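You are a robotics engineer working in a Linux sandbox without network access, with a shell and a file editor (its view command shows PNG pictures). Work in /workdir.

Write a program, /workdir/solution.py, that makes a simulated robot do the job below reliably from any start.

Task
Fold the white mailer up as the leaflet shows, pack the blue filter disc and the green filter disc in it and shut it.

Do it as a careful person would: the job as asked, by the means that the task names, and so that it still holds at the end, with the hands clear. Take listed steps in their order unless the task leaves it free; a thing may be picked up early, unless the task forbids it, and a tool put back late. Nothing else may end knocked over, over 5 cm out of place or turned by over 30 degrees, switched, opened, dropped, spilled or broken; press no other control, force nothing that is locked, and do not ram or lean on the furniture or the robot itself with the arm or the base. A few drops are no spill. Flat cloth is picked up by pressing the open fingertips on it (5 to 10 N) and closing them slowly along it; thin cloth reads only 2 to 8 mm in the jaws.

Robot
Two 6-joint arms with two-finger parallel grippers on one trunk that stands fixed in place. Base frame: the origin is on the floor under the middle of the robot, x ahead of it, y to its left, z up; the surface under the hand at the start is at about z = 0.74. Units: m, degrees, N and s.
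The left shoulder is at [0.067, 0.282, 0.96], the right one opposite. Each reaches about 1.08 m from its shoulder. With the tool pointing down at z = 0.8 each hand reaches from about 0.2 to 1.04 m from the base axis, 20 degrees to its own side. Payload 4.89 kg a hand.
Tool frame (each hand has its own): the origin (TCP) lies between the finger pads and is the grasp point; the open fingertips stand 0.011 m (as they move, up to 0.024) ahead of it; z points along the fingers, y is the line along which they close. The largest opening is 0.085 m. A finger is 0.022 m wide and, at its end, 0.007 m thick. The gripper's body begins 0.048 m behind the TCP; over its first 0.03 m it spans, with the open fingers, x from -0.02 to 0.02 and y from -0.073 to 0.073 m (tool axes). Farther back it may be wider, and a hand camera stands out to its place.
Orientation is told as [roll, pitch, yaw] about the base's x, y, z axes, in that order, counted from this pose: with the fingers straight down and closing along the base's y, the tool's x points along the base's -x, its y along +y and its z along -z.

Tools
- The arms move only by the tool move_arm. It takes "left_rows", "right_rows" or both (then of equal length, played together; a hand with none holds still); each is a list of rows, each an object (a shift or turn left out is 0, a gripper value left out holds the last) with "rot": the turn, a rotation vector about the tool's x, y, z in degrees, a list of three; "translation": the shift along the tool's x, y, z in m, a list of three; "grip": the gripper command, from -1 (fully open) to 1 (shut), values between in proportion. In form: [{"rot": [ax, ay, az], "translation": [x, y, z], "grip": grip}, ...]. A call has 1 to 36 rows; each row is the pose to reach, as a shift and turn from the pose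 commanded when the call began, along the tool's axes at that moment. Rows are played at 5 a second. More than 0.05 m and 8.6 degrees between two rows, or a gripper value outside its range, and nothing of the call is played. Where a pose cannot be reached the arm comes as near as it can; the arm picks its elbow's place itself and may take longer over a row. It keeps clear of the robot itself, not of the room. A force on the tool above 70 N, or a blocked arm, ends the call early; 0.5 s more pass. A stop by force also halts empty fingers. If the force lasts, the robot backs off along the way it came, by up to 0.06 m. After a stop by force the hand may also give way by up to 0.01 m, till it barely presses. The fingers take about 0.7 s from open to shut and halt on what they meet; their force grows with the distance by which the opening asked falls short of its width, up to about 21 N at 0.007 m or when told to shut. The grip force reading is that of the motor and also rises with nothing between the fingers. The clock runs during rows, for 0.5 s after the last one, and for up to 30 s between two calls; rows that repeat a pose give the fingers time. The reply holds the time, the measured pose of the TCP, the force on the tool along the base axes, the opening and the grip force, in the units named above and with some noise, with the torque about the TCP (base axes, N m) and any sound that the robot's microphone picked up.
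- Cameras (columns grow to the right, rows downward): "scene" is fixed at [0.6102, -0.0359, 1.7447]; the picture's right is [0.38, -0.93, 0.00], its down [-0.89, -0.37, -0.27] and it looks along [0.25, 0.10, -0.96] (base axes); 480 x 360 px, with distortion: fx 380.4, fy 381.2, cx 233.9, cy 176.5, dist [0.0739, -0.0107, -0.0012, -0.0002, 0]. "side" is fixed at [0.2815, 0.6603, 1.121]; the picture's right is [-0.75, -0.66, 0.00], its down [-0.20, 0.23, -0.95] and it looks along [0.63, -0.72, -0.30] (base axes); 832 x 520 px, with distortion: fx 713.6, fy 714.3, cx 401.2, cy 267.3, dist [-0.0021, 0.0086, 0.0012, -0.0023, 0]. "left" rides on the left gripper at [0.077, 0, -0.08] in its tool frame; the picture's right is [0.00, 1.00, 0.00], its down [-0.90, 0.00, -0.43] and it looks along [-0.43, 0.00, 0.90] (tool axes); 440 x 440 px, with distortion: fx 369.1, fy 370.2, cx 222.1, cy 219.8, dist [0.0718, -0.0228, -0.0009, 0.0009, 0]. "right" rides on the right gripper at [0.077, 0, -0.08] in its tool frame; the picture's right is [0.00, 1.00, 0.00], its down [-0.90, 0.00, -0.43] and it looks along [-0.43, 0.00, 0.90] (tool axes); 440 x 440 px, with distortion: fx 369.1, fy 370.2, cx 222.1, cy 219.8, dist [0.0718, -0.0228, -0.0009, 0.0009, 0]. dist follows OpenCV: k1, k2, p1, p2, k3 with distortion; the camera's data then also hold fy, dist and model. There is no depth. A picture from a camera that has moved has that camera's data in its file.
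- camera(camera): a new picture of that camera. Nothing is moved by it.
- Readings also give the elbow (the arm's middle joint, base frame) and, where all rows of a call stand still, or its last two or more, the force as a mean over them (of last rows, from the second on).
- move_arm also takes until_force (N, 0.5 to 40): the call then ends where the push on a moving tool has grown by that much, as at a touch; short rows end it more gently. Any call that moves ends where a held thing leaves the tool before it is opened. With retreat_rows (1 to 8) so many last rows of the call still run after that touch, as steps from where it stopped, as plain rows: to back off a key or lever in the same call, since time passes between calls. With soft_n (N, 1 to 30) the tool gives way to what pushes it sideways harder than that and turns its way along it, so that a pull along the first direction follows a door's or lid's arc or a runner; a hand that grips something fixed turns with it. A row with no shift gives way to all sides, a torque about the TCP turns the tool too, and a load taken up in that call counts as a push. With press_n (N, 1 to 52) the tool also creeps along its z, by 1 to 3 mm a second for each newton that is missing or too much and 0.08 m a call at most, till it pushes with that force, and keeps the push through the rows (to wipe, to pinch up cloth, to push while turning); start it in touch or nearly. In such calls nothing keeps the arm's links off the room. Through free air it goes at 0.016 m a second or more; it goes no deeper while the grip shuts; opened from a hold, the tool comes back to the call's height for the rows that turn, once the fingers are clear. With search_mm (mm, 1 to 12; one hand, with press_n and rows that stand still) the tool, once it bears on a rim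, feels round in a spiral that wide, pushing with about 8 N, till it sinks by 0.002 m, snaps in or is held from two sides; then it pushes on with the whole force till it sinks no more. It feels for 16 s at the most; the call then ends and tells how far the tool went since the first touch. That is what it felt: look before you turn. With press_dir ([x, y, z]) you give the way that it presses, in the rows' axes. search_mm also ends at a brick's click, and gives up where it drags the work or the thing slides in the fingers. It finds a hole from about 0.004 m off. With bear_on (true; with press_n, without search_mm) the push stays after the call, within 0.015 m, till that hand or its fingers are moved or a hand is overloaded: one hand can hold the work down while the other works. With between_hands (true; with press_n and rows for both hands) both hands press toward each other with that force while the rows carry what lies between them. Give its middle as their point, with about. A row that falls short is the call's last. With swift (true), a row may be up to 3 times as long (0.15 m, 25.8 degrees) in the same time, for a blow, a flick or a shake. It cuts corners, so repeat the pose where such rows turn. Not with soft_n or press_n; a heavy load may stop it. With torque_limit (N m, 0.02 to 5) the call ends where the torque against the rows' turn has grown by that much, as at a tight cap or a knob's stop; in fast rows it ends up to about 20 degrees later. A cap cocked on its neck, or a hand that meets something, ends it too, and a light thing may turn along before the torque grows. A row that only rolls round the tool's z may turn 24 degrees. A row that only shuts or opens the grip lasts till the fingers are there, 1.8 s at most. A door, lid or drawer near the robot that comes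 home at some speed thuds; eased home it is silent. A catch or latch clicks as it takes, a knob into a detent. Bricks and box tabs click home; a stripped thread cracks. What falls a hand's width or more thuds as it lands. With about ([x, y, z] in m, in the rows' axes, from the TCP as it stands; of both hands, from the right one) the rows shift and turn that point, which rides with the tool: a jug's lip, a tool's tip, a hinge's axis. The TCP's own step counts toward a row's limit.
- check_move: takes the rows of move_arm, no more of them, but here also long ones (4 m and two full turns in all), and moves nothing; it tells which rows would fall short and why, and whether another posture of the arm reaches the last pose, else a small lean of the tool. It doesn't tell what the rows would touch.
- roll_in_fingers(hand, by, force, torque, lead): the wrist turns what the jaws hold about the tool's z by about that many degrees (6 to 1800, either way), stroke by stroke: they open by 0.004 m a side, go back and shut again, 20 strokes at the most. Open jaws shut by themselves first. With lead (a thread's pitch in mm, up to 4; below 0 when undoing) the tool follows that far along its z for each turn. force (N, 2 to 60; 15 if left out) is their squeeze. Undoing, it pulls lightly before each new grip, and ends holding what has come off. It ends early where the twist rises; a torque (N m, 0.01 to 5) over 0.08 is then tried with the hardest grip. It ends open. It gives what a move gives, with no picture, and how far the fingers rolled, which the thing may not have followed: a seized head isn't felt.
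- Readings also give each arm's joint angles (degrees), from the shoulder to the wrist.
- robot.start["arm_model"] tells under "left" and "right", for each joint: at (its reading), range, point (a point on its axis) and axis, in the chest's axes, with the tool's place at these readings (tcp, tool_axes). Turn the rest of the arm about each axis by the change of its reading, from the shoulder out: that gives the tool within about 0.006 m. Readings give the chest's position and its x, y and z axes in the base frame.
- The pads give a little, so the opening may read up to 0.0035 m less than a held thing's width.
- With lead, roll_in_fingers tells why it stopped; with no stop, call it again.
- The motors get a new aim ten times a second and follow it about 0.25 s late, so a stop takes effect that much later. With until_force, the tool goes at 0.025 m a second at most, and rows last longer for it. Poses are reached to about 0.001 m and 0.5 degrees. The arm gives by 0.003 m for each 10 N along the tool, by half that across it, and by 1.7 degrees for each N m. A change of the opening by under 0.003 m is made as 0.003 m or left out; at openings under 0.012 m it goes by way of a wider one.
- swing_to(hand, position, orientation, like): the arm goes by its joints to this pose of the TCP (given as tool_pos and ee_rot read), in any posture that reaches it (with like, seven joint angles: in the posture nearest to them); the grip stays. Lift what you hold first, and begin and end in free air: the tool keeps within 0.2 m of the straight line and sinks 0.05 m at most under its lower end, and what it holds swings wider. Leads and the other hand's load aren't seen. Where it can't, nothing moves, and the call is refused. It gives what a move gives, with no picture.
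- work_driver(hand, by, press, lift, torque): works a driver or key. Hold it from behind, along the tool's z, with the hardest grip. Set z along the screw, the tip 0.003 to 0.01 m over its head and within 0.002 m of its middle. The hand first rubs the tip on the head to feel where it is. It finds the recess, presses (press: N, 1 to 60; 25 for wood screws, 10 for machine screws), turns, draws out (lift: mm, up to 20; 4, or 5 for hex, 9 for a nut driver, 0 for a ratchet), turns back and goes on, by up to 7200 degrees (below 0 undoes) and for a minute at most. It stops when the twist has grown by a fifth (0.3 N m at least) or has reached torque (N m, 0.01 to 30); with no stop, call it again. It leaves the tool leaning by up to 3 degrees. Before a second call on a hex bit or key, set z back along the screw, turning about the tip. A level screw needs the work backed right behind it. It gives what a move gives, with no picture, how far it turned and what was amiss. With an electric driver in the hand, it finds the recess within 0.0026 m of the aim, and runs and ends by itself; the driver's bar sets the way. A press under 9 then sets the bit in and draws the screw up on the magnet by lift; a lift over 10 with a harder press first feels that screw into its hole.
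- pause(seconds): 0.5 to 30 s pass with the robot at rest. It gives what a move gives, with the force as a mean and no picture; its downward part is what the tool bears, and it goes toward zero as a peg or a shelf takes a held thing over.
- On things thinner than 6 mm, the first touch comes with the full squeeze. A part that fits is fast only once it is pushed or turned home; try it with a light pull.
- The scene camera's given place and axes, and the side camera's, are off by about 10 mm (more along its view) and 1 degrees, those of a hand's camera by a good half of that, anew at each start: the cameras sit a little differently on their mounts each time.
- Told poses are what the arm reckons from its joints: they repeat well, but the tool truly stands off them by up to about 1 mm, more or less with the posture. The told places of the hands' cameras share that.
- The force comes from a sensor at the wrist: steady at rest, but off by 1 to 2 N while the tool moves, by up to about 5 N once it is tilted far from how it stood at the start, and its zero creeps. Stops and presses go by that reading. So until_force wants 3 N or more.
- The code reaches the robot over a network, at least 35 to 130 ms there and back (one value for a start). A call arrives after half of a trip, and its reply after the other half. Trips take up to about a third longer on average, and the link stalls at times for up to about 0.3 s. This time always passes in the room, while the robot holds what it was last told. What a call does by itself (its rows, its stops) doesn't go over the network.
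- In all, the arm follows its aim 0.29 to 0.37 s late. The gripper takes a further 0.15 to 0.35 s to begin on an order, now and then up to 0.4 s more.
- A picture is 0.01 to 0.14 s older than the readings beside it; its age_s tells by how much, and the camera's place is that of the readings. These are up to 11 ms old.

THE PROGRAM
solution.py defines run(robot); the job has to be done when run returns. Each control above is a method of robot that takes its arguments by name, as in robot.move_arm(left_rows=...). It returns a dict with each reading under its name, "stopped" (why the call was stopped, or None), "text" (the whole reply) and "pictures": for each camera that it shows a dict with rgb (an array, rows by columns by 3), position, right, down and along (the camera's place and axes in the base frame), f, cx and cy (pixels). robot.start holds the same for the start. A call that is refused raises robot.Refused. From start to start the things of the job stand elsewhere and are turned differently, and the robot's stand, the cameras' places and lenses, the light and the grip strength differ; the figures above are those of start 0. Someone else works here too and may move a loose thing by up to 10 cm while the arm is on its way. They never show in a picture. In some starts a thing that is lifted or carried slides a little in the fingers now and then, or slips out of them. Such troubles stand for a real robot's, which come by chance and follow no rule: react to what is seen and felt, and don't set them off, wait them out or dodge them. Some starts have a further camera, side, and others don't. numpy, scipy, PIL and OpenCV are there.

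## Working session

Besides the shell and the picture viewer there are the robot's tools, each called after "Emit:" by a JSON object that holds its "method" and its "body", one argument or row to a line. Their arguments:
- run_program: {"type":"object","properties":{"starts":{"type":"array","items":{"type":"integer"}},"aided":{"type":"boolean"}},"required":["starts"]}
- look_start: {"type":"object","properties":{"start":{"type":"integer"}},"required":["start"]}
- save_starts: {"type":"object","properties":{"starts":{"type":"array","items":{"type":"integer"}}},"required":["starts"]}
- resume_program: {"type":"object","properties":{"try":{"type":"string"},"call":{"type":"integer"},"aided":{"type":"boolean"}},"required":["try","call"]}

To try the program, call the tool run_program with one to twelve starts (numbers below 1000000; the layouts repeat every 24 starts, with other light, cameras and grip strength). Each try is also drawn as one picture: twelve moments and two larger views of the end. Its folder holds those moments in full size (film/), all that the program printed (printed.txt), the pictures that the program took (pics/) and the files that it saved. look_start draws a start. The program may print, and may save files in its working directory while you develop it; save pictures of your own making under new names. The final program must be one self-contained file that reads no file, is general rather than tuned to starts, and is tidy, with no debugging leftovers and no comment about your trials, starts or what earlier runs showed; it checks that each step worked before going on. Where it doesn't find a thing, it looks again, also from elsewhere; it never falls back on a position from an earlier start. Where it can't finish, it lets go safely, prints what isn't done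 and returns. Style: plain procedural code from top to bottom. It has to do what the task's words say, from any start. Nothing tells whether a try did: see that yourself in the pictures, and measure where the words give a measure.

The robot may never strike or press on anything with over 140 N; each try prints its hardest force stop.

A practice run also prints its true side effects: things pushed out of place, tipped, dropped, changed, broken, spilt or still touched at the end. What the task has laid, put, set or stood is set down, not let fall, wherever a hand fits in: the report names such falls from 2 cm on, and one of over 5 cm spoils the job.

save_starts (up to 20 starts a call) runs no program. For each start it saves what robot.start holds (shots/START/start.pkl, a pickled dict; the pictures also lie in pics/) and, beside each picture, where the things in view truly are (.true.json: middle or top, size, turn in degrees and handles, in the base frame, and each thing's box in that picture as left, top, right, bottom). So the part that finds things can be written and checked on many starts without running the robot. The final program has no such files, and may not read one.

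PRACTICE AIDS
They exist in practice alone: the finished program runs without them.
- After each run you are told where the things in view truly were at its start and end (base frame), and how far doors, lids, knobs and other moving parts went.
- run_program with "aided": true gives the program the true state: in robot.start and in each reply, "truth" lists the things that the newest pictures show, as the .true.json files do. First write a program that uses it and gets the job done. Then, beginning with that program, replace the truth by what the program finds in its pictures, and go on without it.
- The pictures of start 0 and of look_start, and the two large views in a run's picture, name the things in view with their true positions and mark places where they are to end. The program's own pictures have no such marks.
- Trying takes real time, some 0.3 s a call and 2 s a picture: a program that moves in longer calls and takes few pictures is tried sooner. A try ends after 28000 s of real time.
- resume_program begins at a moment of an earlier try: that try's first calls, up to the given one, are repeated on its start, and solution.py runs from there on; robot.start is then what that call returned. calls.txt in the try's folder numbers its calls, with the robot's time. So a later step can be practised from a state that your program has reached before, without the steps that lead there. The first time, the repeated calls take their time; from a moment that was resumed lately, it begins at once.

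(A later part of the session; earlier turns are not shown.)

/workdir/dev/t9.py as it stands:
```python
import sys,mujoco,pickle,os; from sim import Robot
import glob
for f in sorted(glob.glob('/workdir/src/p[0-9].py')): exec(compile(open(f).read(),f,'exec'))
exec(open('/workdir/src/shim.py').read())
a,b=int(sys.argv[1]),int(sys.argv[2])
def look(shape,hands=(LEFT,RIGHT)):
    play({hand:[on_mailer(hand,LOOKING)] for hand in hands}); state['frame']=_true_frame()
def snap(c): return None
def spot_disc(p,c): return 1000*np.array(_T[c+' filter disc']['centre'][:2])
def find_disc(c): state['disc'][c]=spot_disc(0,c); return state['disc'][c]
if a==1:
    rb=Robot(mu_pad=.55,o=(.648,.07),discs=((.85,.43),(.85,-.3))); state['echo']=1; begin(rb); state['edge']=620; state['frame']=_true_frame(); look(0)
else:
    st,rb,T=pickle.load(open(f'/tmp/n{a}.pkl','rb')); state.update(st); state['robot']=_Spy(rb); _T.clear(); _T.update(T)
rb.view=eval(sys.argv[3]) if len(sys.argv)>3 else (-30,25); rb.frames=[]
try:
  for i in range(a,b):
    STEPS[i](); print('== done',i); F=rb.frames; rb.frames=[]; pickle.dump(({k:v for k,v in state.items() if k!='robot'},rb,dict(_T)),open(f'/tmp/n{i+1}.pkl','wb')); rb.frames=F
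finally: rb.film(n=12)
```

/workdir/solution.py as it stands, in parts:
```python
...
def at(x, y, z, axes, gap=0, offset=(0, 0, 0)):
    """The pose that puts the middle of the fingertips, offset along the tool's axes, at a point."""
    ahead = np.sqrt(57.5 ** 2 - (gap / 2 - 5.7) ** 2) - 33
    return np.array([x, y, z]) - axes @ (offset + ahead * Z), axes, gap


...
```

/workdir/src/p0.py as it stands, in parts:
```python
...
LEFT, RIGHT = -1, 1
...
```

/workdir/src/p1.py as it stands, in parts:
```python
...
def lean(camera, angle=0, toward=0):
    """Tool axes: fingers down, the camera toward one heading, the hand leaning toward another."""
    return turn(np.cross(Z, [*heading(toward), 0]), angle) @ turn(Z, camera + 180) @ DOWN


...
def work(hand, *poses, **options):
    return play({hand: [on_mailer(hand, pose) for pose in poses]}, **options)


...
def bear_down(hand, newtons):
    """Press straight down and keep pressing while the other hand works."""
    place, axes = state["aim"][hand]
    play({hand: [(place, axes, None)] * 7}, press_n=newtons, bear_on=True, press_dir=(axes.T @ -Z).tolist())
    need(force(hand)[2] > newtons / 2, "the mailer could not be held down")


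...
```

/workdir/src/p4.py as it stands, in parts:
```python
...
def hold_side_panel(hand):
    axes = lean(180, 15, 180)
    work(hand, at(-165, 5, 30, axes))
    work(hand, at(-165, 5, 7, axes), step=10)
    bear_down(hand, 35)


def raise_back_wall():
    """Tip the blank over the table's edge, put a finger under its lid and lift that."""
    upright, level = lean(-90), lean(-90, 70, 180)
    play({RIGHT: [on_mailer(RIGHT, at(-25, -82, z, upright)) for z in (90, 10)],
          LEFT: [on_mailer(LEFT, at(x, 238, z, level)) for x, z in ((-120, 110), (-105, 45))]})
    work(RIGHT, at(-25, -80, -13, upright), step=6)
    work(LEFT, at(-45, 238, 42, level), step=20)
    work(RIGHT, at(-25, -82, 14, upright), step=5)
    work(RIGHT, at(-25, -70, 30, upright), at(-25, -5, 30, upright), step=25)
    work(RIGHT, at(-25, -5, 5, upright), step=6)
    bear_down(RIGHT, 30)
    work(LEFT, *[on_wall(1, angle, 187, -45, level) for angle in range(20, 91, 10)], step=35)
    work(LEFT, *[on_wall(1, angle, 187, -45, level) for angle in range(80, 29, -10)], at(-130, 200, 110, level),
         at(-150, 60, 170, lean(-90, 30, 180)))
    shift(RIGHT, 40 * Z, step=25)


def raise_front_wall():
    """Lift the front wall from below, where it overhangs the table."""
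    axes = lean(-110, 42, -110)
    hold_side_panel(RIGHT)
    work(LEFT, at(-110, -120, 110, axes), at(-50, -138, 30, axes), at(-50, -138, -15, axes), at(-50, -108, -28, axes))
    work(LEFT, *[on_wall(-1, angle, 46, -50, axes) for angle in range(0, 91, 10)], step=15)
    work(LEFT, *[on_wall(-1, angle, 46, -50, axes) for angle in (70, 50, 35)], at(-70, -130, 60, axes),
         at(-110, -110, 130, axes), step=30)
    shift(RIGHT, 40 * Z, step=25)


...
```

```bash
cd /workdir; python - <<'E'
import re
p=open('src/p4.py').read()
p=p.replace('''def raise_back_wall():
    """Tip the blank over the table's edge, put a finger under its lid and lift that."""''','''def hold_flat_base():
    work(RIGHT, at(-25, -5, 30, lean(-90)), step=25)
    work(RIGHT, at(-25, -5, 5, lean(-90)), step=6)
    bear_down(RIGHT, 30)


def raise_back_wall():
    """Tip the blank over the table's edge, put a finger under its lid and lift that."""''')
p=p.replace('''    work(RIGHT, at(-25, -70, 30, upright), at(-25, -5, 30, upright), step=25)
    work(RIGHT, at(-25, -5, 5, upright), step=6)
    bear_down(RIGHT, 30)
''','''    work(RIGHT, at(-25, -70, 30, upright))
    hold_flat_base()
''')
p=p.replace('''    axes = lean(-110, 42, -110)
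    hold_side_panel(RIGHT)
''','''    axes = lean(-110, 42, -110)
    work(RIGHT, at(-45, -15, 110, lean(-90)))
    hold_flat_base()
''')
open('src/p4.py','w').write(p)
E
cat dev/kin.py; cd dev; time python t9.py 1 11 > /tmp/o.txt 2>&1; grep -v "hold_\|free_base" /tmp/o.txt | cut -c1-220 | sed -n 12,60p
```

```text
import pickle,numpy as np
from scipy.spatial.transform import Rotation as Rot
from scipy.optimize import least_squares
AM=pickle.load(open('/workdir/shots/0/start.pkl','rb'))['arm_model']
IDX=[0,1,3,4,5,6]
def fk(h,q):
    m=AM[h]; R=np.eye(3); t=np.zeros(3); pts=[]
    for k,i in enumerate(IDX):
        a=np.array(m['axis'][i]); p=np.array(m['point'][i]); pts.append(R@p+t+[0,0,0.96])
        Q=Rot.from_rotvec(a/np.linalg.norm(a)*(q[k]-m['at'][i]),degrees=True).as_matrix()
        t=t+R@(p-Q@p); R=R@Q
    return R@np.array(m['tcp'])+t+[0,0,0.96], R@np.array(m['tool_axes']).T, np.array(pts)
def home(h): return np.array([AM[h]['at'][i] for i in IDX])
def ik(h,p,R,q0=None):
    if q0 is None: q0=home(h)
    rg=np.array([AM[h]['range'][i] for i in IDX]); rg[5]=[-400,400]
    def f(q):
        a,B,_=fk(h,q); return np.concatenate([(a-p)*1000,Rot.from_matrix(B.T@R).as_rotvec()*300])
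    r=least_squares(f,np.clip(q0,rg[:,0]+1e-3,rg[:,1]-1e-3),bounds=(rg[:,0],rg[:,1]))
    return r.x,np.linalg.norm(r.fun)
if __name__=='__main__':
    exec(open('lib0.py').read())
    for h in ('left','right'):
        print(h,AM[h]['point'])
    for cx in (0.66,0.755):
      S['M']=(np.array([cx,0.04,0.74]),rot(Z,-90)); print('cx',cx)
      for name,h,pose in [
        ('wing out','left',tip(-137,172,0,ori(180))),('wing top','left',tip(-88,213,0,ori(180))),('tuck','left',tip(-50,281,0,ori(180))),
        ('back push 30','left',tip(-50,63,55,ori(180,30,90))),('back push side','left',tip(-50,75,50,ori(-30,55,150))),('back push side2','left',tip(-50,75,50,ori(-90,55,150))),
        ('L side 60','left',tip(-110,70,30,ori(-90,60,180))),('R side 60','right',tip(110,70,30,ori(-90,60,0))),
        ('R side 60 up','right',tip(110,70,30,ori(180,60,0))),('R side 80 wing','right',tip(110,60,120,ori(-90,80,0))),('R side 80 wing up','right',tip(110,60,120,ori(180,80,0))),
        ('R hold','right',tip(40,0,3,ori(-90,30,0))),('R inner','right',tip(222,0,3,ori(-90,0,0))),('R hold far left','right',tip(-40,0,3,ori(-90,0,0))),
        ]:
        q,e=ik(h,*pose[:2]); pts=fk(h,q)[2]
        print(f'  {name:18s} err {e:5.1f}',np.round(q),'w1',np.round(pts[3],2),'w2',np.round(pts[5],2))
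def _R(a,t):
    K=np.array([[0,-a[2],a[1]],[a[2],0,-a[0]],[-a[1],a[0],0]]); return np.eye(3)+np.sin(t)*K+(1-np.cos(t))*K@K
def fkj(h,q):
    m=AM[h]; R=np.eye(3); t=np.zeros(3); pts=[]; ax=[]
    for k,i in enumerate(IDX):
        a=np.array(m['axis'][i]); a=a/np.linalg.norm(a); p=np.array(m['point'][i]); pts.append(R@p+t+[0,0,0.96]); ax.append(R@a)
        Q=_R(a,np.radians(q[k]-m['at'][i])); t=t+R@(p-Q@p); R=R@Q
    P=R@np.array(m['tcp'])+t+[0,0,0.96]; pts=np.array(pts); ax=np.array(ax)
    return P,R@np.array(m['tool_axes']).T,pts,np.vstack([np.cross(ax,P-pts).T,ax.T*0.3])
def track(h,q,p,R):
    for _ in range(12):
        P,B,pts,J=fkj(h,q); e=np.concatenate([p-P,Rot.from_matrix(R@B.T).as_rotvec()*0.3])
        if np.linalg.norm(e)<2e-4: break
        q=q+np.degrees(np.clip(np.linalg.solve(J.T@J+1e-5*np.eye(6),J.T@e),-.3,.3))
    return q,np.linalg.norm(e),pts,P,B
def spheres(pts,P,B):
    out=[]
    for a,b,r in ((pts[2],pts[3],.045),(pts[3],pts[4],.05),(pts[4],pts[4]*0+P-B[:,2]*.242,.05),(P-B[:,2]*.27,P-B[:,2]*.13,.045)):
        out+=[(*(a+(b-a)*u),r) for u in np.linspace(0,1,7)]
    return np.array(out)
14 raise_front_wall:83 t26 R[45 -15 110] F[-0 -0 -0] w-0.0 | off 0.0 -0.0 0.0 t0 BW=30 FW=-2 TF=2  
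18 raise_front_wall:85 t34 L[-50 -108 -28] F[0 0 -0] w-0.0 | off 0.0 0.0 -0.0 t0 BW=30 FW=-2  
19 raise_front_wall:86 t37 L[-50 -65 47] F[1 -3 -1] w-0.0 | off 0.2 0.9 -0.6 t0 BW=30 FW=85  {'front_wall/leftfola': 2.7}
20 raise_front_wall:87 t39 L[-110 -109 130] F[-0 0 0] w-0.0 | off 0.2 0.8 -0.7 t0 BW=30 FW=40  
21 raise_front_wall:89 t39 R[25 -5 43] F[0 -0 0] w-0.0 | off 0.2 0.8 -0.7 t0 BW=30 FW=40  
22 look:7 t42 L[-160 -10 175] F[-0 0 0] w-0.0 R[160 -10 175] F[0 -0 0] w-0.0 | off 0.2 0.8 -0.7 t0 BW=30 FW=40  
== done 2
26 crease_back_wall:96 t51 L[-45 230 59] F[0 0 -0] w-0.0 | off 0.4 0.0 -0.0 t0 BW=30 FW=40  
27 crease_back_wall:98 t53 L[-45 -59 153] F[-0 1 0] w-0.0 | off 0.4 -0.7 0.2 t0 BW=120 FW=40 L=15 TF=2  
28 crease_back_wall:99 t56 L[-30 31 53] F[-1 2 3] w-0.0 | off 0.5 -0.8 0.2 t0 BW=121 FW=40 LBE=-2 L=2 RBE=-2  
29 crease_back_wall:101 t58 L[-30 7 35] F[-0 2 3] w-0.0 | off 0.5 -3.3 1.0 t0 BW=148 FW=40 LBE=-25 L=2 RBE=-24  
30 press_to:30 t59 L[-30 1 20] F[0 -1 5] w-0.0 | off 0.5 -3.3 1.0 t0 BW=165 FW=38 LBE=-37 RBE=-37  
31 crease_back_wall:103 t62 L[-190 60 173] F[-0 -0 0] w-0.0 | off 0.5 -3.4 1.0 t0 BW=88 FW=38 LBE=-10 RBE=-9  
32 crease_back_wall:105 t63 R[166 5 46] F[0 0 0] w-0.0 | off 0.4 -3.4 1.0 t0 BW=88 FW=38 LBE=-10 RBE=-9  
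33 look:7 t65 L[-160 -10 175] F[0 -0 0] w-0.0 R[160 -10 175] F[-0 -0 0] w-0.0 | off 0.4 -3.4 1.0 t0 BW=88 FW=38 LBE=-10 RBE=-9  
== done 3
37 crease_front_wall:112 t73 L[45 -105 16] F[0 0 -0] w-0.0 | off 0.4 0.0 -0.0 t0 BW=87 FW=38 LBE=-10 RBE=-9  
38 crease_front_wall:113 t76 L[45 -33 51] F[-0 -2 1] w-0.0 | off 0.4 1.3 -0.4 t0 BW=86 FW=114 LBE=-10 RBE=-9  
39 crease_front_wall:115 t78 L[45 -1 37] F[0 -3 4] w-0.0 | off 0.4 2.1 -0.6 t0 BW=86 FW=148 LBE=-10 LFE=-24 RBE=-9 RFE=-24  
40 press_to:30 t79 L[45 5 25] F[1 -2 4] w-0.0 | off 0.4 2.1 -0.6 t0 BW=86 FW=164 LBE=-10 LFE=-36 RBE=-9 RFE=-36  
41 crease_front_wall:117 t81 L[-60 -119 99] F[-0 -0 0] w-0.0 | off 0.4 2.1 -0.6 t0 BW=86 FW=89 LBE=-10 LFE=-9 RBE=-9 RFE=-9  
42 crease_front_wall:118 t82 R[166 5 46] F[0 0 0] w-0.0 | off 0.2 2.1 -0.6 t0 BW=86 FW=89 LBE=-10 LFE=-9 RBE=-9 RFE=-9  
43 look:7 t85 L[-160 -10 175] F[-0 0 0] w-0.0 R[160 -10 175] F[-0 -0 0] w-0.0 | off 0.2 2.1 -0.6 t0 BW=86 FW=89 LBE=-10 LFE=-9 RBE=-9 RFE=-9  
== done 4
47 fold_ears:129 t93 L[-104 104 14] F[0 -0 -0] w-0.0 | off 0.3 -0.1 -0.0 t0 BW=86 FW=87 LBE=-10 LFE=-9 RBE=-9 RFE=-9  
48 fold_ears:130 t97 L[-49 32 11] F[-0 -1 1] w-0.0 | off 0.4 -0.1 -0.0 t0 BW=79 FW=87 LBE=164 LFE=-9 RBE=-9 RFE=-9  {'lid/rightdrvb': 0.6}
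49 fold_ears:132 t99 L[-160 10 90] F[-0 -0 0] w-0.0 | off 0.4 -0.1 -0.0 t0 BW=81 FW=87 LBE=85 LFE=-9 RBE=-9 RFE=-9  
50 fold_ears:129 t101 L[-104 -104 14] F[0 0 -0] w-0.0 | off 0.4 -0.1 -0.0 t0 BW=83 FW=87 LBE=85 LFE=-9 RBE=-9 RFE=-9  
51 fold_ears:130 t106 L[-49 -32 11] F[-0 1 1] w-0.0 | off 0.5 -0.0 -0.1 t0 BW=85 FW=81 LBE=85 LFE=164 RBE=-9 RFE=-9  {'left_front_ear/leftfolb': 0.4, 'front_wall/rightcpla': 0.3}
52 fold_ears:132 t108 L[-160 -10 90] F[-0 0 0] w-0.0 | off 0.5 -0.1 -0.1 t0 BW=86 FW=80 LBE=85 LFE=85 RBE=-9 RFE=-9  
55 look:7 t113 L[-160 -10 175] F[0 -0 0] w-0.0 R[160 -10 175] F[0 0 -0] w-0.0 | off 0.4 -0.0 -0.1 t0 BW=86 FW=80 LBE=85 LFE=85 RBE=-9 RFE=-9  
== done 5
59 fold_ears:129 t121 R[104 104 14] F[-0 -0 -0] w-0.0 | off -0.3 -0.1 0.0 t0 BW=86 FW=80 LBE=85 LFE=85 RBE=-9 RFE=-9  {'right/WALL': -0.44}
60 fold_ears:130 t125 R[49 32 11] F[0 -1 1] w-0.0 | off -0.4 0.0 0.1 t0 BW=80 FW=80 LBE=85 LFE=85 RBE=164 RFE=-9  {'lid/leftdrva': 0.0}
61 fold_ears:132 t127 R[160 10 90] F[0 -0 0] w-0.0 | off -0.4 0.1 0.1 t0 BW=81 FW=80 LBE=85 LFE=85 RBE=85 RFE=-9  
62 fold_ears:129 t129 R[104 -104 14] F[-0 0 -0] w-0.0 | off -0.4 0.0 0.1 t0 BW=83 FW=80 LBE=85 LFE=85 RBE=85 RFE=-9  
63 fold_ears:130 t134 R[49 -32 11] F[0 1 1] w-0.0 | off -0.5 0.0 0.1 t0 BW=85 FW=81 LBE=85 LFE=85 RBE=85 RFE=164  {'right_front_ear/rightfola': 0.7, 'front_wall/leftcplb': 1.6}
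64 fold_ears:132 t136 R[160 -10 90] F[0 0 0] w-0.0 | off -0.5 0.0 0.1 t0 BW=86 FW=80 LBE=85 LFE=85 RBE=85 RFE=85  
67 look:7 t141 L[-160 -10 175] F[-0 0 -0] w-0.0 R[160 -10 175] F[-0 -0 0] w-0.0 | off -0.4 0.1 0.1 t0 BW=86 FW=80 LBE=85 LFE=85 RBE=85 RFE=85  
== done 6
68 pinch_front_wall:141 t143 L[-42 -52 32] F[0 0 -0] w45.1 | off 0.0 0.0 0.0 t0 BW=86 FW=80 LBE=85 LFE=85 RBE=85 RFE=85  
69 pinch_front_wall:142 t144 L[-42 -52 32] F[-0 -0 0] w3.0 | off -0.6 0.0 0.0 t0 BW=85 FW=90 LBE=85 LFE=85 RBE=85 RFE=85  
70 pinch_front_wall:145 t145 L[-42 -51 32] F[-0 0 1] w2.9 | off -0.5 0.2 0.0 t0 BW=85 FW=90 LBE=85 LFE=85 RBE=85 RFE=85  
71 square_back_wall:156 t146 R[30 72 240] F[-0 0 -0] w85.2 | off -0.5 0.1 0.0 t0 BW=85 FW=90 LBE=85 LFE=85 RBE=85 RFE=85  
72 square_back_wall:157 t147 R[30 72 200] F[-0 0 -0] w85.2 | off -0.5 0.1 0.0 t0 BW=85 FW=90 LBE=85 LFE=85 RBE=85 RFE=85  
73 square_back_wall:158 t149 R[30 59 200] F[0 0 0] w6.0 | off -0.5 0.1 -0.0 t0 BW=87 FW=90 LBE=85 LFE=85 RBE=85 RFE=85  
74 square_back_wall:159 t150 R[30 59 202] F[0 0 0] w40.1 | off -0.5 0.1 -0.0 t0 BW=87 FW=90 LBE=85 LFE=85 RBE=85 RFE=85  
75 square_back_wall:160 t152 R[170 -20 200] F[0 -0 -0] w72.2 | off -0.5 0.1 -0.0 t0 BW=87 FW=90 LBE=85 LFE=85 RBE=85 RFE=85  
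76 roll_side_wall:174 t155 R[231 -31 -24] F[0 0 -0] w72.2 | off -0.5 0.1 -0.0 t0 BW=87 FW=90 LBE=85 LFE=85 RBE=85 RFE=85  
real	1m18.615s
user	1m17.398s
sys	0m0.255s
```

```bash
cd /workdir; cut -c1-250 /tmp/o.txt | sed -n '82,200p' | sed 's/LBE=85 LFE=85 //; s/RBE=85 RFE=85//'
```

```text
76 roll_side_wall:174 t155 R[231 -31 -24] F[0 0 -0] w72.2 | off -0.5 0.1 -0.0 t0 BW=87 FW=90   
77 roll_side_wall:175 t157 R[228 -25 22] F[1 -1 -1] w72.1 | off -0.7 0.9 0.5 t1 BW=86 FW=90  RIW=5 ROW=19 RWT=6  
78 roll_side_wall:176 t159 R[128 -25 110] F[1 -0 -0] w72.0 | off 0.3 0.3 0.1 t1 BW=86 FW=90 RBE=89 RFE=89 RIW=7 ROW=84 RWT=8  {'right_inner_wall/rightfola': 1.9}
79 roll_side_wall:178 t163 R[79 -0 37] F[-1 -0 2] w72.4 | off -0.7 0.3 0.1 t0 BW=86 FW=90 RBE=90 RFE=90 RIW=31 ROW=89 RWT=101  
80 roll_side_wall:181 t164 R[67 0 22] F[0 -0 2] w36.7 | off -0.6 0.2 0.1 t0 BW=86 FW=90 RBE=90 RFE=90 RIW=50 ROW=89 RWT=100  
81 roll_side_wall:183 t164 R[70 0 22] F[-1 -0 1] w30.6 | off -0.6 0.1 0.1 t0 BW=86 FW=90 RBE=90 RFE=90 RIW=54 ROW=89 RWT=101  
82 roll_side_wall:183 t165 R[73 0 23] F[-1 -0 -1] w24.7 | off -0.1 0.2 0.0 t0 BW=86 FW=90 RBE=90 RFE=90 RIW=60 ROW=89 RWT=101  
83 roll_side_wall:183 t166 R[75 0 27] F[-1 -0 -1] w19.7 | off 0.3 0.2 -0.0 t1 BW=86 FW=90 RBE=90 RFE=90 RIW=66 ROW=89 RWT=101  
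84 roll_side_wall:183 t166 R[78 -0 30] F[-1 -1 -2] w15.1 | off 0.8 0.4 0.1 t2 BW=86 FW=91 RBE=90 RFE=90 RIW=73 ROW=89 RWT=100  
85 roll_side_wall:183 t167 R[80 0 31] F[-1 -1 -4] w9.5 | off 0.6 0.5 0.1 t2 BW=86 FW=91 RBE=90 RFE=90 RIW=90 ROW=89 RWT=90  
86 roll_side_wall:187 t168 R[80 -0 25] F[-0 1 5] w9.4 | off -0.4 -0.2 -0.1 t1 BW=86 FW=91 RBE=90 RFE=90 RIW=90 ROW=90 RWT=90  
87 roll_side_wall:187 t169 R[80 -1 20] F[-1 2 21] w9.4 | off -0.3 -0.4 -0.2 t0 BW=86 FW=90 RBE=90 RFE=90 RIW=90 ROW=90 RWT=91  
88 roll_side_wall:187 t170 R[80 -1 14] F[-1 0 21] w9.3 | off -0.4 -0.4 -0.2 t0 BW=86 FW=90 RBE=90 RFE=90 RIW=90 ROW=90 RWT=91  
89 roll_side_wall:187 t171 R[80 -1 10] F[-1 0 21] w9.3 | off -0.4 -0.4 -0.2 t0 BW=86 FW=90 RBE=90 RFE=90 RIW=90 ROW=90 RWT=91  
90 roll_side_wall:188 t171 R[80 -1 9] F[0 2 12] w9.3 | off -0.4 -0.5 -0.2 t0 BW=86 FW=90 RBE=90 RFE=90 RIW=90 ROW=90 RWT=91  
91 free_front_wall:149 t172 L[-42 -51 33] F[-0 -0 0] w40.1 | off -0.4 -0.9 0.0 t0 BW=86 FW=90 RBE=90 RFE=90 RIW=90 ROW=90 RWT=91  
92 free_front_wall:150 t174 L[-160 -10 175] F[-0 0 0] w-0.0 | off -0.5 -1.0 0.0 t0 BW=85 FW=90 RBE=90 RFE=90 RIW=90 ROW=90 RWT=91  
93 roll_side_wall:174 t178 L[-231 -31 -24] F[-0 0 -0] w72.2 | off -0.5 -0.9 0.0 t0 BW=85 FW=90 RBE=90 RFE=90 RIW=90 ROW=90 RWT=90  
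94 roll_side_wall:175 t180 L[-228 -25 22] F[-0 -1 -1] w72.2 | off -0.7 0.4 -0.7 t1 BW=85 FW=90 LIW=5 LOW=19 LWT=6 RBE=90 RFE=90 RIW=90 ROW=90 RWT=91  
95 roll_side_wall:176 t182 L[-128 -24 110] F[-1 -0 -0] w72.0 | off -0.6 -0.7 0.1 t1 BW=85 FW=90 LBE=89 LFE=89 LIW=7 LOW=84 LWT=8 RBE=90 RFE=90 RIW=90 ROW=90 RWT=90  {'left_inner_wall/leftfolb': 2.6}
96 roll_side_wall:178 t186 L[-79 -0 37] F[1 -0 2] w72.4 | off -0.5 -0.3 -0.0 t0 BW=85 FW=90 LBE=90 LFE=90 LIW=32 LOW=89 LWT=100 RBE=90 RFE=90 RIW=90 ROW=90 RWT=90  
97 roll_side_wall:181 t187 L[-67 0 22] F[-1 -0 1] w36.6 | off -0.5 -0.3 -0.0 t0 BW=85 FW=90 LBE=90 LFE=90 LIW=51 LOW=90 LWT=99 RBE=90 RFE=90 RIW=90 ROW=90 RWT=90  
98 roll_side_wall:183 t188 L[-70 0 22] F[-0 -0 0] w30.7 | off -0.2 -0.4 -0.0 t0 BW=85 FW=90 LBE=90 LFE=90 LIW=55 LOW=90 LWT=100 RBE=90 RFE=90 RIW=90 ROW=90 RWT=90  
99 roll_side_wall:183 t188 L[-73 0 24] F[-0 -0 -1] w24.8 | off -0.4 -0.4 -0.0 t1 BW=85 FW=90 LBE=90 LFE=90 LIW=61 LOW=89 LWT=100 RBE=90 RFE=90 RIW=90 ROW=90 RWT=90  
100 roll_side_wall:183 t189 L[-75 0 27] F[-1 -0 -2] w19.9 | off -0.8 -0.4 0.0 t1 BW=85 FW=90 LBE=90 LFE=90 LIW=68 LOW=89 LWT=99 RBE=90 RFE=90 RIW=90 ROW=90 RWT=90  
101 roll_side_wall:183 t189 L[-78 0 30] F[-1 -0 -3] w15.0 | off -0.9 -0.5 0.0 t2 BW=85 FW=90 LBE=90 LFE=90 LIW=74 LOW=89 LWT=98 RBE=90 RFE=90 RIW=90 ROW=90 RWT=90  
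102 roll_side_wall:183 t190 L[-80 0 31] F[-1 -0 -5] w9.6 | off -0.8 -0.4 0.0 t1 BW=85 FW=90 LBE=90 LFE=90 LIW=90 LOW=89 LWT=90 RBE=90 RFE=90 RIW=90 ROW=90 RWT=90  
103 roll_side_wall:187 t191 L[-80 -0 26] F[-3 1 6] w9.5 | off 0.1 -0.6 0.1 t0 BW=85 FW=90 LBE=90 LFE=90 LIW=90 LOW=90 LWT=90 RBE=90 RFE=90 RIW=90 ROW=90 RWT=90  
104 roll_side_wall:187 t192 L[-80 -1 19] F[-3 -0 20] w9.3 | off 0.2 -0.8 0.1 t0 BW=85 FW=89 LBE=90 LFE=90 LIW=90 LOW=90 LWT=91 RBE=90 RFE=90 RIW=90 ROW=90 RWT=90  
105 roll_side_wall:187 t193 L[-80 -1 13] F[-3 -0 20] w9.3 | off 0.2 -0.9 0.1 t0 BW=85 FW=89 LBE=90 LFE=90 LIW=90 LOW=90 LWT=91 RBE=90 RFE=90 RIW=90 ROW=90 RWT=90  
106 roll_side_wall:187 t194 L[-80 -1 9] F[-3 -0 20] w9.2 | off 0.3 -0.9 0.1 t0 BW=85 FW=89 LBE=90 LFE=90 LIW=90 LOW=90 LWT=91 RBE=90 RFE=90 RIW=90 ROW=90 RWT=90  
107 roll_side_wall:188 t195 L[-80 -1 9] F[-4 2 13] w9.2 | off 0.3 -0.9 0.1 t0 BW=85 FW=89 LBE=90 LFE=90 LIW=90 LOW=90 LWT=91 RBE=90 RFE=90 RIW=90 ROW=90 RWT=90  
108 free_side_wall:192 t196 R[80 -1 6] F[-0 -0 -0] w36.1 | off 0.6 -1.2 -0.1 t0 BW=85 FW=89 LBE=90 LFE=90 LIW=90 LOW=90 LWT=91 RBE=90 RFE=90 RIW=90 ROW=90 RWT=90  
109 free_side_wall:193 t197 R[80 -22 100] F[0 -0 0] w36.1 | off 0.8 -1.2 -0.0 t0 BW=85 FW=89 LBE=90 LFE=90 LIW=90 LOW=90 LWT=91 RBE=90 RFE=90 RIW=90 ROW=90 RWT=90  
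110 free_side_wall:194 t200 R[160 -10 175] F[0 0 0] w-0.0 | off 1.1 -1.0 0.0 t0 BW=85 FW=89 LBE=90 LFE=90 LIW=90 LOW=90 LWT=90 RBE=90 RFE=90 RIW=90 ROW=90 RWT=90  
111 draw_box_in:200 t201 L[-129 33 6] F[1 -0 2] w9.3 | off -48.6 33.1 -0.0 t0 BW=85 FW=89 LBE=90 LFE=90 LIW=90 LOW=90 LWT=90 RBE=90 RFE=90 RIW=90 ROW=90 RWT=90  
112 draw_box_in:202 t202 L[-79 -1 6] F[1 0 9] w9.3 | off 1.3 -0.9 0.0 t0 BW=85 FW=89 LBE=90 LFE=90 LIW=90 LOW=90 LWT=90 RBE=90 RFE=90 RIW=90 ROW=90 RWT=90  
113 free_side_wall:192 t203 L[-79 -1 6] F[1 -0 5] w36.5 | off 11.7 -0.7 0.2 t0 BW=85 FW=89 LBE=90 LFE=90 LIW=90 LOW=90 LWT=90 RBE=90 RFE=90 RIW=90 ROW=90 RWT=90  
114 free_side_wall:193 t205 L[-80 -22 98] F[-0 -0 0] w36.1 | off 11.7 -0.7 0.2 t0 BW=85 FW=89 LBE=90 LFE=90 LIW=90 LOW=90 LWT=90 RBE=90 RFE=90 RIW=90 ROW=90 RWT=90  
115 free_side_wall:194 t207 L[-160 -10 175] F[-0 0 0] w-0.0 | off 11.7 -0.7 0.2 t0 BW=85 FW=89 LBE=90 LFE=90 LIW=90 LOW=90 LWT=90 RBE=90 RFE=90 RIW=90 ROW=90 RWT=90  
116 look:7 t208 L[-160 -10 175] F[-0 0 -0] w-0.0 R[160 -10 175] F[-0 0 -0] w-0.0 | off 11.7 -0.7 0.2 t0 BW=85 FW=89 LBE=90 LFE=90 LIW=90 LOW=90 LWT=90 RBE=90 RFE=90 RIW=90 ROW=90 RWT=90  
== done 7
117 stand_by:64 t211 R[418 -36 280] F[0 -0 0] w85.2 | off -0.0 0.0 0.0 t0 BW=85 FW=89 LBE=90 LFE=90 LIW=90 LOW=90 LWT=90 RBE=90 RFE=90 RIW=90 ROW=90 RWT=90  
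118 pick_disc:106 t214 L[-321 142 170] F[-0 0 -0] w85.2 | off -0.0 0.0 0.0 t0 BW=85 FW=89 LBE=90 LFE=90 LIW=90 LOW=90 LWT=90 RBE=90 RFE=90 RIW=90 ROW=90 RWT=90  
119 pick_disc:106 t215 L[-321 167 55] F[0 0 -0] w85.2 | off -0.0 0.0 0.0 t0 BW=85 FW=89 LBE=90 LFE=90 LIW=90 LOW=90 LWT=90 RBE=90 RFE=90 RIW=90 ROW=90 RWT=90  
120 pick_disc:113 t215 L[-321 177 26] F[0 0 -0] w85.2 | off -0.0 0.0 0.0 t0 BW=85 FW=89 LBE=90 LFE=90 LIW=90 LOW=90 LWT=90 RBE=90 RFE=90 RIW=90 ROW=90 RWT=90  
121 pick_disc:114 t216 L[-321 177 7] F[0 0 -0] w85.2 | off -0.0 0.0 0.0 t0 BW=85 FW=89 LBE=90 LFE=90 LIW=90 LOW=90 LWT=90 RBE=90 RFE=90 RIW=90 ROW=90 RWT=90  
122 pick_disc:115 t218 L[-321 177 7] F[-0 -0 -0] w54.8 | off -0.0 0.0 0.0 t0 BW=85 FW=89 LBE=90 LFE=90 LIW=90 LOW=90 LWT=90 RBE=90 RFE=90 RIW=90 ROW=90 RWT=90  
123 pick_disc:116 t218 L[-321 177 23] F[-0 -0 -0] w54.8 | off -0.0 0.0 0.0 t0 BW=85 FW=89 LBE=90 LFE=90 LIW=90 LOW=90 LWT=90 RBE=90 RFE=90 RIW=90 ROW=90 RWT=90 blue:850,430,26 tNone  
124 carry:122 t223 L[-9 -3 26] F[-0 0 -0] w54.8 | off -0.0 0.0 0.0 t0 BW=85 FW=89 LBE=90 LFE=90 LIW=90 LOW=90 LWT=90 RBE=90 RFE=90 RIW=90 ROW=90 RWT=90 blue:671,117,29 tNone  
125 set_down:129 t224 L[-9 -0 9] F[-0 -1 5] w54.9 | off -0.0 0.0 -0.0 t0 BW=85 FW=89 LBE=90 LFE=90 LIW=90 LOW=90 LWT=90 RBE=90 RFE=90 RIW=90 ROW=90 RWT=90 blue:674,117,12 tNone  
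126 set_down:133 t225 L[-9 -0 9] F[-0 -1 3] w54.9 | off 0.0 0.0 -0.0 t0 BW=85 FW=89 LBE=90 LFE=90 LIW=90 LOW=90 LWT=90 RBE=90 RFE=90 RIW=90 ROW=90 RWT=90  
127 set_down:134 t226 L[-9 -0 9] F[-0 0 -0] w61.1 | off 0.0 0.0 -0.0 t0 BW=85 FW=89 LBE=90 LFE=90 LIW=90 LOW=90 LWT=90 RBE=90 RFE=90 RIW=90 ROW=90 RWT=90  
128 pack_disc:19 t227 L[-9 -5 32] F[0 -0 0] w61.1 | off 0.0 0.0 -0.0 t0 BW=85 FW=89 LBE=90 LFE=90 LIW=90 LOW=90 LWT=90 RBE=90 RFE=90 RIW=90 ROW=90 RWT=90  
129 push_disc_aside:28 t229 L[27 18 11] F[0 0 -0] w-0.0 | off 0.0 0.0 -0.0 t0 BW=85 FW=89 LBE=90 LFE=90 LIW=90 LOW=90 LWT=90 RBE=90 RFE=90 RIW=90 ROW=90 RWT=90  
130 push_disc_aside:30 t231 L[-14 -7 11] F[0 0 -0] w-0.0 | off -0.0 0.0 -0.0 t0 BW=85 FW=89 LBE=90 LFE=90 LIW=90 LOW=90 LWT=90 RBE=90 RFE=90 RIW=90 ROW=90 RWT=90 blue:655,155,12 tNone  
131 push_disc_aside:31 t233 L[-8 -14 100] F[-0 -0 0] w-0.0 | off -0.0 0.0 -0.0 t0 BW=85 FW=89 LBE=90 LFE=90 LIW=90 LOW=90 LWT=90 RBE=90 RFE=90 RIW=90 ROW=90 RWT=90  
132 look:7 t235 L[-160 -10 175] F[-0 0 0] w-0.0 R[160 -10 175] F[-0 0 -0] w-0.0 | off -0.0 0.0 -0.0 t0 BW=85 FW=89 LBE=90 LFE=90 LIW=90 LOW=90 LWT=90 RBE=90 RFE=90 RIW=90 ROW=90 RWT=90  
133 stand_by:64 t238 L[-302 -33 280] F[-0 -0 0] w85.2 | off -0.0 -0.0 -0.0 t0 BW=85 FW=89 LBE=90 LFE=90 LIW=90 LOW=90 LWT=90 RBE=90 RFE=90 RIW=90 ROW=90 RWT=90  
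134 pick_disc:106 t241 R[409 115 170] F[0 0 -0] w85.2 | off -0.0 0.0 -0.0 t0 BW=85 FW=89 LBE=90 LFE=90 LIW=90 LOW=90 LWT=90 RBE=90 RFE=90 RIW=90 ROW=90 RWT=90  
135 pick_disc:106 t242 R[409 157 55] F[0 0 -0] w85.2 | off -0.0 0.0 -0.0 t0 BW=85 FW=89 LBE=90 LFE=90 LIW=90 LOW=90 LWT=90 RBE=90 RFE=90 RIW=90 ROW=90 RWT=90  
136 pick_disc:113 t243 R[409 174 26] F[0 0 -0] w85.2 | off -0.0 0.0 -0.0 t0 BW=85 FW=89 LBE=90 LFE=90 LIW=90 LOW=90 LWT=90 RBE=90 RFE=90 RIW=90 ROW=90 RWT=90  
137 pick_disc:114 t244 R[409 174 7] F[0 0 -0] w85.2 | off -0.0 0.0 -0.0 t0 BW=85 FW=89 LBE=90 LFE=90 LIW=90 LOW=90 LWT=90 RBE=90 RFE=90 RIW=90 ROW=90 RWT=90  
138 pick_disc:115 t245 R[409 174 7] F[-0 -0 -0] w54.8 | off -0.0 0.0 -0.0 t0 BW=85 FW=89 LBE=90 LFE=90 LIW=90 LOW=90 LWT=90 RBE=90 RFE=90 RIW=90 ROW=90 RWT=90  
139 pick_disc:116 t246 R[409 174 23] F[-0 -0 -0] w54.8 | off -0.0 0.0 -0.0 t0 BW=85 FW=89 LBE=90 LFE=90 LIW=90 LOW=90 LWT=90 RBE=90 RFE=90 RIW=90 ROW=90 RWT=90 green:850,-300,26 tNone  
140 carry:122 t251 R[9 8 26] F[0 0 -0] w54.8 | off -0.0 0.0 -0.0 t0 BW=85 FW=89 LBE=90 LFE=90 LIW=90 LOW=90 LWT=90 RBE=90 RFE=90 RIW=90 ROW=90 RWT=90 green:682,99,29 tNone  
141 set_down:129 t252 R[9 13 9] F[-0 -1 5] w54.9 | off 0.0 0.0 0.0 t0 BW=85 FW=89 LBE=90 LFE=90 LIW=90 LOW=90 LWT=90 RBE=90 RFE=90 RIW=90 ROW=90 RWT=90 green:687,99,12 tNone  
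142 set_down:133 t253 R[9 14 9] F[0 -1 2] w54.9 | off 0.0 0.0 0.0 t0 BW=85 FW=89 LBE=90 LFE=90 LIW=90 LOW=90 LWT=90 RBE=90 RFE=90 RIW=90 ROW=90 RWT=90  
143 set_down:134 t254 R[9 14 9] F[-0 0 -0] w61.1 | off -2.2 -0.9 0.1 t0 BW=85 FW=89 LBE=90 LFE=90 LIW=90 LOW=90 LWT=90 RBE=90 RFE=90 RIW=90 ROW=90 RWT=90 blue:654,158,12 tNone green:687,102,12 tNone  
144 pack_disc:19 t254 R[9 5 32] F[0 -0 0] w61.1 | off -2.2 -0.9 0.1 t0 BW=85 FW=89 LBE=90 LFE=90 LIW=90 LOW=90 LWT=90 RBE=90 RFE=90 RIW=90 ROW=90 RWT=90  
145 pack:39 t256 R[9 -20 110] F[-0 -0 0] w61.1 | off -2.2 -0.9 0.1 t0 BW=85 FW=89 LBE=90 LFE=90 LIW=90 LOW=90 LWT=90 RBE=90 RFE=90 RIW=90 ROW=90 RWT=90  
146 look:7 t258 L[-160 -10 175] F[0 0 -0] w-0.0 R[160 -10 175] F[0 0 0] w-0.0 | off -2.2 -0.9 0.1 t0 BW=85 FW=89 LBE=90 LFE=90 LIW=90 LOW=90 LWT=90 RBE=90 RFE=90 RIW=90 ROW=90 RWT=90  
== done 8
147 pinch_side_wall:48 t262 L[-80 -55 100] F[0 0 -0] w36.1 | off -0.0 -0.0 0.0 t0 BW=85 FW=89 LBE=90 LFE=90 LIW=90 LOW=90 LWT=90 RBE=90 RFE=90 RIW=90 ROW=90 RWT=90  
148 pinch_side_wall:49 t263 L[-80 1 43] F[0 0 -0] w36.1 | off -0.0 -0.0 0.0 t0 BW=85 FW=89 LBE=90 LFE=90 LIW=90 LOW=90 LWT=90 RBE=90 RFE=90 RIW=90 ROW=90 RWT=90  
149 pinch_side_wall:50 t264 L[-80 1 44] F[0 0 -0] w9.5 | off -0.0 -0.1 0.0 t0 BW=85 FW=89 LBE=90 LFE=90 LIW=90 LOW=90 LWT=90 RBE=90 RFE=90 RIW=90 ROW=90 RWT=90  
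150 pinch_side_wall:52 t264 L[-80 1 43] F[0 2 9] w9.5 | off -0.0 -0.2 0.1 t0 BW=85 FW=89 LBE=90 LFE=90 LIW=90 LOW=90 LWT=90 RBE=90 RFE=90 RIW=90 ROW=90 RWT=90  
151 crease_wing:79 t270 R[112 112 116] F[-0 -0 -0] w64.1 | off -0.0 -0.5 0.0 t0 BW=85 FW=88 LBE=90 LFE=90 LIW=90 LOW=90 LWT=90 RBE=90 RFE=90 RIW=90 ROW=90 RWT=90  
152 crease_wing:80 t274 R[43 56 116] F[1 -1 0] w64.3 | off -0.2 -0.1 0.2 t0 BW=82 FW=88 LBE=90 LFE=90 LIW=90 LOW=90 LWT=90 L=-4 RBE=90 RFE=90 RIW=90 RLW=123 ROW=90 RWT=90  
153 crease_wing:81 t276 R[43 51 116] F[1 -0 0] w11.8 | off -0.0 -0.5 -0.1 t0 BW=87 FW=88 LBE=90 LFE=90 LIW=90 LOW=90 LWT=90 L=3 RBE=90 RFE=90 RIW=90 RLW=165 ROW=90 RWT=90  
154 crease_wing:82 t278 R[140 44 116] F[0 -0 0] w64.2 | off -0.0 -0.2 0.1 t0 BW=83 FW=88 LBE=90 LFE=90 LIW=90 LOW=90 LWT=90 RBE=90 RFE=90 RIW=90 RLW=91 ROW=90 RWT=90  
155 crease_wing:83 t279 R[190 44 150] F[0 0 0] w64.2 | off -0.0 -0.2 0.1 t0 BW=83 FW=88 LBE=90 LFE=90 LIW=90 LOW=90 LWT=90 RBE=90 RFE=90 RIW=90 RLW=91 ROW=90 RWT=90  
156 unpinch_side_wall:57 t280 L[-80 1 44] F[-0 0 -1] w9.5 | off -0.2 -0.4 -0.1 t1 BW=83 FW=88 LBE=90 LFE=90 LIW=90 LOW=89 LWT=90 RBE=90 RFE=90 RIW=90 RLW=91 ROW=90 RWT=90 blue:653,158,14 tNone  
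157 unpinch_side_wall:58 t281 L[-80 1 44] F[0 -0 0] w20.1 | off -0.3 -0.5 -0.2 t0 BW=83 FW=88 LBE=90 LFE=90 LIW=90 LOW=90 LWT=90 RBE=90 RFE=90 RIW=90 RLW=91 ROW=90 RWT=90 blue:653,158,12 tNone  
158 unpinch_side_wall:59 t283 L[-190 -90 140] F[-0 -0 0] w20.0 | off -0.3 -0.5 -0.2 t0 BW=83 FW=88 LBE=90 LFE=90 LIW=90 LOW=90 LWT=90 RBE=90 RFE=90 RIW=90 RLW=91 ROW=90 RWT=90  
159 look:7 t288 L[-160 -10 175] F[0 0 0] w-0.0 R[160 -10 175] F[-0 -0 0] w-0.0 | off -0.3 -0.5 -0.2 t0 BW=83 FW=88 LBE=90 LFE=90 LIW=90 LOW=90 LWT=90 RBE=90 RFE=90 RIW=90 RLW=91 ROW=90 RWT=90  {'right/JOINT6': 290.0}
== done 9
160 pinch_side_wall:48 t291 R[80 -55 100] F[-0 0 -0] w36.1 | off -0.0 0.0 -0.0 t0 BW=83 FW=88 LBE=90 LFE=90 LIW=90 LOW=90 LWT=90 RBE=90 RFE=90 RIW=90 RLW=91 ROW=90 RWT=90  {'right/JOINT6': 388.0}
161 pinch_side_wall:49 t293 R[80 1 43] F[-0 0 -0] w36.1 | off -0.0 -0.0 -0.0 t0 BW=83 FW=88 LBE=90 LFE=90 LIW=90 LOW=90 LWT=90 RBE=90 RFE=90 RIW=90 RLW=91 ROW=90 RWT=90  {'right/JOINT6': 385.0}
162 pinch_side_wall:50 t293 R[80 1 44] F[-0 0 -0] w9.5 | off 0.0 -0.1 -0.1 t0 BW=83 FW=88 LBE=90 LFE=90 LIW=90 LOW=90 LWT=90 RBE=90 RFE=90 RIW=90 RLW=91 ROW=90 RWT=90  {'right/JOINT6': 385.0}
163 pinch_side_wall:52 t294 R[80 1 43] F[-0 2 8] w9.5 | off 0.0 -0.2 -0.1 t0 BW=83 FW=88 LBE=90 LFE=90 LIW=90 LOW=90 LWT=90 RBE=90 RFE=90 RIW=90 RLW=91 ROW=90 RWT=90  {'right/JOINT6': 385.0}
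164 crease_flap:91 t299 L[-130 59 227] F[0 0 0] w50.1 | off 0.1 -0.4 -0.1 t0 BW=83 FW=88 LBE=90 LFE=90 LIW=90 LOW=90 LWT=90 RBE=90 RFE=90 RIW=90 RLW=91 ROW=90 RWT=90  {'right/JOINT6': 385.0}
165 crease_flap:92 t301 L[-45 59 204] F[0 0 -0] w50.1 | off 0.1 -0.4 -0.1 t0 BW=83 FW=88 LBE=90 LFE=90 LIW=90 LOW=90 LWT=90 RBE=90 RFE=90 RIW=90 RLW=91 ROW=90 RWT=90  {'right/JOINT6': 385.0}
166 crease_flap:93 t301 L[-45 59 204] F[-0 0 0] w10.0 | off 0.1 -0.4 -0.1 t0 BW=86 FW=88 LBE=90 LFE=90 LIW=90 LOW=90 LWT=90 RBE=90 RFE=90 RIW=90 RLW=91 ROW=90 RWT=90  {'right/JOINT6': 385.0}
167 crease_flap:94 t306 L[-45 24 142] F[0 -1 2] w10.6 | off 0.1 0.3 -0.3 t0 BW=83 FW=88 LBE=90 LFE=90 LIW=90 LLW=-6 LOW=90 LWT=90 L=10 RBE=90 RFE=90 RIW=90 RLW=91 ROW=90 RWT=90 TF=118  {'right/JOINT6': 385.0, 'left_lid_wing/leftcpla': 0.9}
168 crease_flap:95 t308 L[-45 22 183] F[-0 0 -0] w10.1 | off -0.0 -0.3 0.1 t0 BW=86 FW=88 LBE=90 LFE=90 LIW=90 LOW=90 LWT=90 L=3 RBE=90 RFE=90 RIW=90 RLW=91 ROW=90 RWT=90 TF=59  {'right/JOINT6': 385.0}
169 crease_flap:96 t308 L[-45 22 183] F[0 -0 -0] w40.1 | off -0.0 -0.3 0.1 t0 BW=86 FW=88 LBE=90 LFE=90 LIW=90 LOW=90 LWT=90 L=2 RBE=90 RFE=90 RIW=90 RLW=91 ROW=90 RWT=90 TF=59  {'right/JOINT6': 385.0}
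170 crease_flap:97 t310 L[-140 22 209] F[-0 0 0] w40.1 | off -0.0 -0.3 0.1 t0 BW=86 FW=88 LBE=90 LFE=90 LIW=90 LOW=90 LWT=90 L=2 RBE=90 RFE=90 RIW=90 RLW=91 ROW=90 RWT=90 TF=59  {'right/JOINT6': 385.0}
171 crease_wing:79 t312 L[-112 112 116] F[0 -0 -0] w64.1 | off -0.0 -0.3 0.1 t0 BW=86 FW=88 LBE=90 LFE=90 LIW=90 LOW=90 LWT=90 L=2 RBE=90 RFE=90 RIW=90 RLW=91 ROW=90 RWT=90 TF=59  {'right/JOINT6': 385.0}
172 crease_wing:80 t317 L[-43 56 116] F[-1 -1 1] w64.3 | off 0.3 0.3 -0.3 t0 BW=83 FW=88 LBE=90 LFE=90 LIW=90 LLW=123 LOW=90 LWT=90 L=-3 RBE=90 RFE=90 RIW=90 RLW=91 ROW=90 RWT=90 TF=59  {'right/JOINT6': 385.0}
173 crease_wing:81 t319 L[-43 51 116] F[-0 -0 0] w11.8 | off 0.0 -0.3 0.1 t0 BW=87 FW=88 LBE=90 LFE=90 LIW=90 LLW=165 LOW=90 LWT=90 L=2 RBE=90 RFE=90 RIW=90 RLW=91 ROW=90 RWT=90 TF=59  {'right/JOINT6': 385.0}
174 crease_wing:82 t321 L[-140 44 116] F[-0 -0 0] w64.2 | off 0.0 -0.1 -0.1 t0 BW=83 FW=88 LBE=90 LFE=90 LIW=90 LLW=91 LOW=90 LWT=90 RBE=90 RFE=90 RIW=90 RLW=91 ROW=90 RWT=90 TF=59  {'right/JOINT6': 385.0}
175 crease_wing:83 t322 L[-190 44 150] F[-0 0 0] w64.2 | off 0.0 -0.1 -0.1 t0 BW=83 FW=88 LBE=90 LFE=90 LIW=90 LLW=91 LOW=90 LWT=90 RBE=90 RFE=90 RIW=90 RLW=91 ROW=90 RWT=90 TF=59  {'right/JOINT6': 385.0}
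176 shut_lid:116 t327 L[-10 66 197] F[0 0 -0] w39.4 | off 0.0 -0.1 -0.1 t0 BW=83 FW=88 LBE=90 LFE=90 LIW=90 LLW=91 LOW=90 LWT=90 RBE=90 RFE=90 RIW=90 RLW=91 ROW=90 RWT=90 TF=59  {'right/JOINT6': 385.0}
177 shut_lid:118 t328 L[-10 54 163] F[-0 -0 2] w39.6 | off 0.0 -0.1 -0.1 t0 BW=85 FW=88 LBE=90 LFE=90 LIW=90 LLW=91 LOW=90 LWT=90 L=4 RBE=90 RFE=90 RIW=90 RLW=91 ROW=90 RWT=90 TF=76  {'right/JOINT6': 385.0}
178 shut_lid:119 t331 L[-10 9 126] F[-0 1 5] w40.5 | off 0.1 -0.1 -0.1 t0 BW=87 FW=88 LBE=90 LFE=90 LIW=90 LLW=91 LOW=90 LWT=90 L=30 RBE=90 RFE=90 RIW=90 RLW=90 ROW=90 RWT=90 TF=112  {'right/JOINT6': 385.0, 'right_lid_wing/rightinna': 2.7}
179 unpinch_side_wall:57 t332 R[80 1 42] F[2 -1 -6] w9.5 | off 0.6 -0.3 0.1 t1 BW=87 FW=88 LBE=90 LFE=90 LIW=90 LLW=91 LOW=90 LWT=90 L=29 RBE=90 RFE=90 RIW=90 RLW=90 ROW=90 RWT=90 TF=112  {'right/JOINT6': 385.0, 'right_lid_wing/rightinna': 4.1}
180 unpinch_side_wall:58 t333 R[80 1 44] F[0 -1 -1] w20.0 | off 0.5 1.0 0.8 t0 BW=89 FW=88 LBE=90 LFE=90 LIW=90 LLW=91 LOW=90 LWT=90 L=27 RBE=90 RFE=90 RIW=90 RLW=96 ROW=90 RWT=90 TF=113  {'right/JOINT6': 385.0, 'right_lid_wing/rightinna': 2.0}
181 unpinch_side_wall:59 t335 R[190 -90 140] F[0 -0 0] w20.0 | off 0.3 1.2 0.7 t0 BW=90 FW=88 LBE=90 LFE=90 LIW=90 LLW=91 LOW=90 LWT=90 L=27 RBE=90 RFE=90 RIW=90 RLW=91 ROW=90 RWT=90 TF=114  {'right/JOINT6': 383.0}
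182 shut_lid:121 t340 L[-10 -22 79] F[-0 -1 2] w40.7 | off -0.1 2.3 0.2 t0 BW=92 FW=88 LBE=90 LFE=90 LIW=90 LLW=91 LOW=90 LWT=90 L=68 RBE=90 RFE=90 RIW=90 RLW=91 ROW=90 RWT=90 TF=114 blue:655,158,12 tNone  {'right/JOINT6': 383.0}
183 shut_lid:122 t343 L[-10 -33 82] F[-1 -0 36] w39.3 | off -0.3 -3.3 0.1 t0 BW=91 FW=83 LBE=90 LFE=90 LIW=90 LLW=88 LOW=90 LWT=90 L=78 RBE=90 RFE=90 RIW=90 RLW=91 ROW=90 RWT=90 TF=96 blue:650,158,12 tNone green:683,102,12 tNone  {'right/JOINT6': 383
184 shut_lid:123 t344 L[-10 -35 98] F[0 0 0] w39.4 | off -0.0 -4.9 -0.0 t0 BW=91 FW=83 LBE=90 LFE=90 LIW=90 LLW=88 LOW=90 LWT=90 L=78 RBE=90 RFE=90 RIW=90 RLW=91 ROW=90 RWT=90 TF=96 blue:648,158,12 tNone green:681,102,12 tNone  {'right/JOINT6': 383.0
185 shut_lid:124 t345 L[-10 -35 158] F[0 0 0] w39.4 | off -0.0 -4.9 -0.0 t0 BW=91 FW=83 LBE=90 LFE=90 LIW=90 LLW=88 LOW=90 LWT=90 L=78 RBE=90 RFE=90 RIW=90 RLW=91 ROW=90 RWT=90 TF=96  {'right/JOINT6': 383.0}
186 look:7 t348 L[-160 -10 175] F[-0 0 0] w-0.0 R[160 -10 175] F[-0 0 0] w-0.0 | off -0.0 -4.9 -0.0 t0 BW=91 FW=83 LBE=90 LFE=90 LIW=90 LLW=88 LOW=90 LWT=90 L=78 RBE=90 RFE=90 RIW=90 RLW=91 ROW=90 RWT=90 TF=96  {'right/JOINT6': 291.0}
== done 10
```

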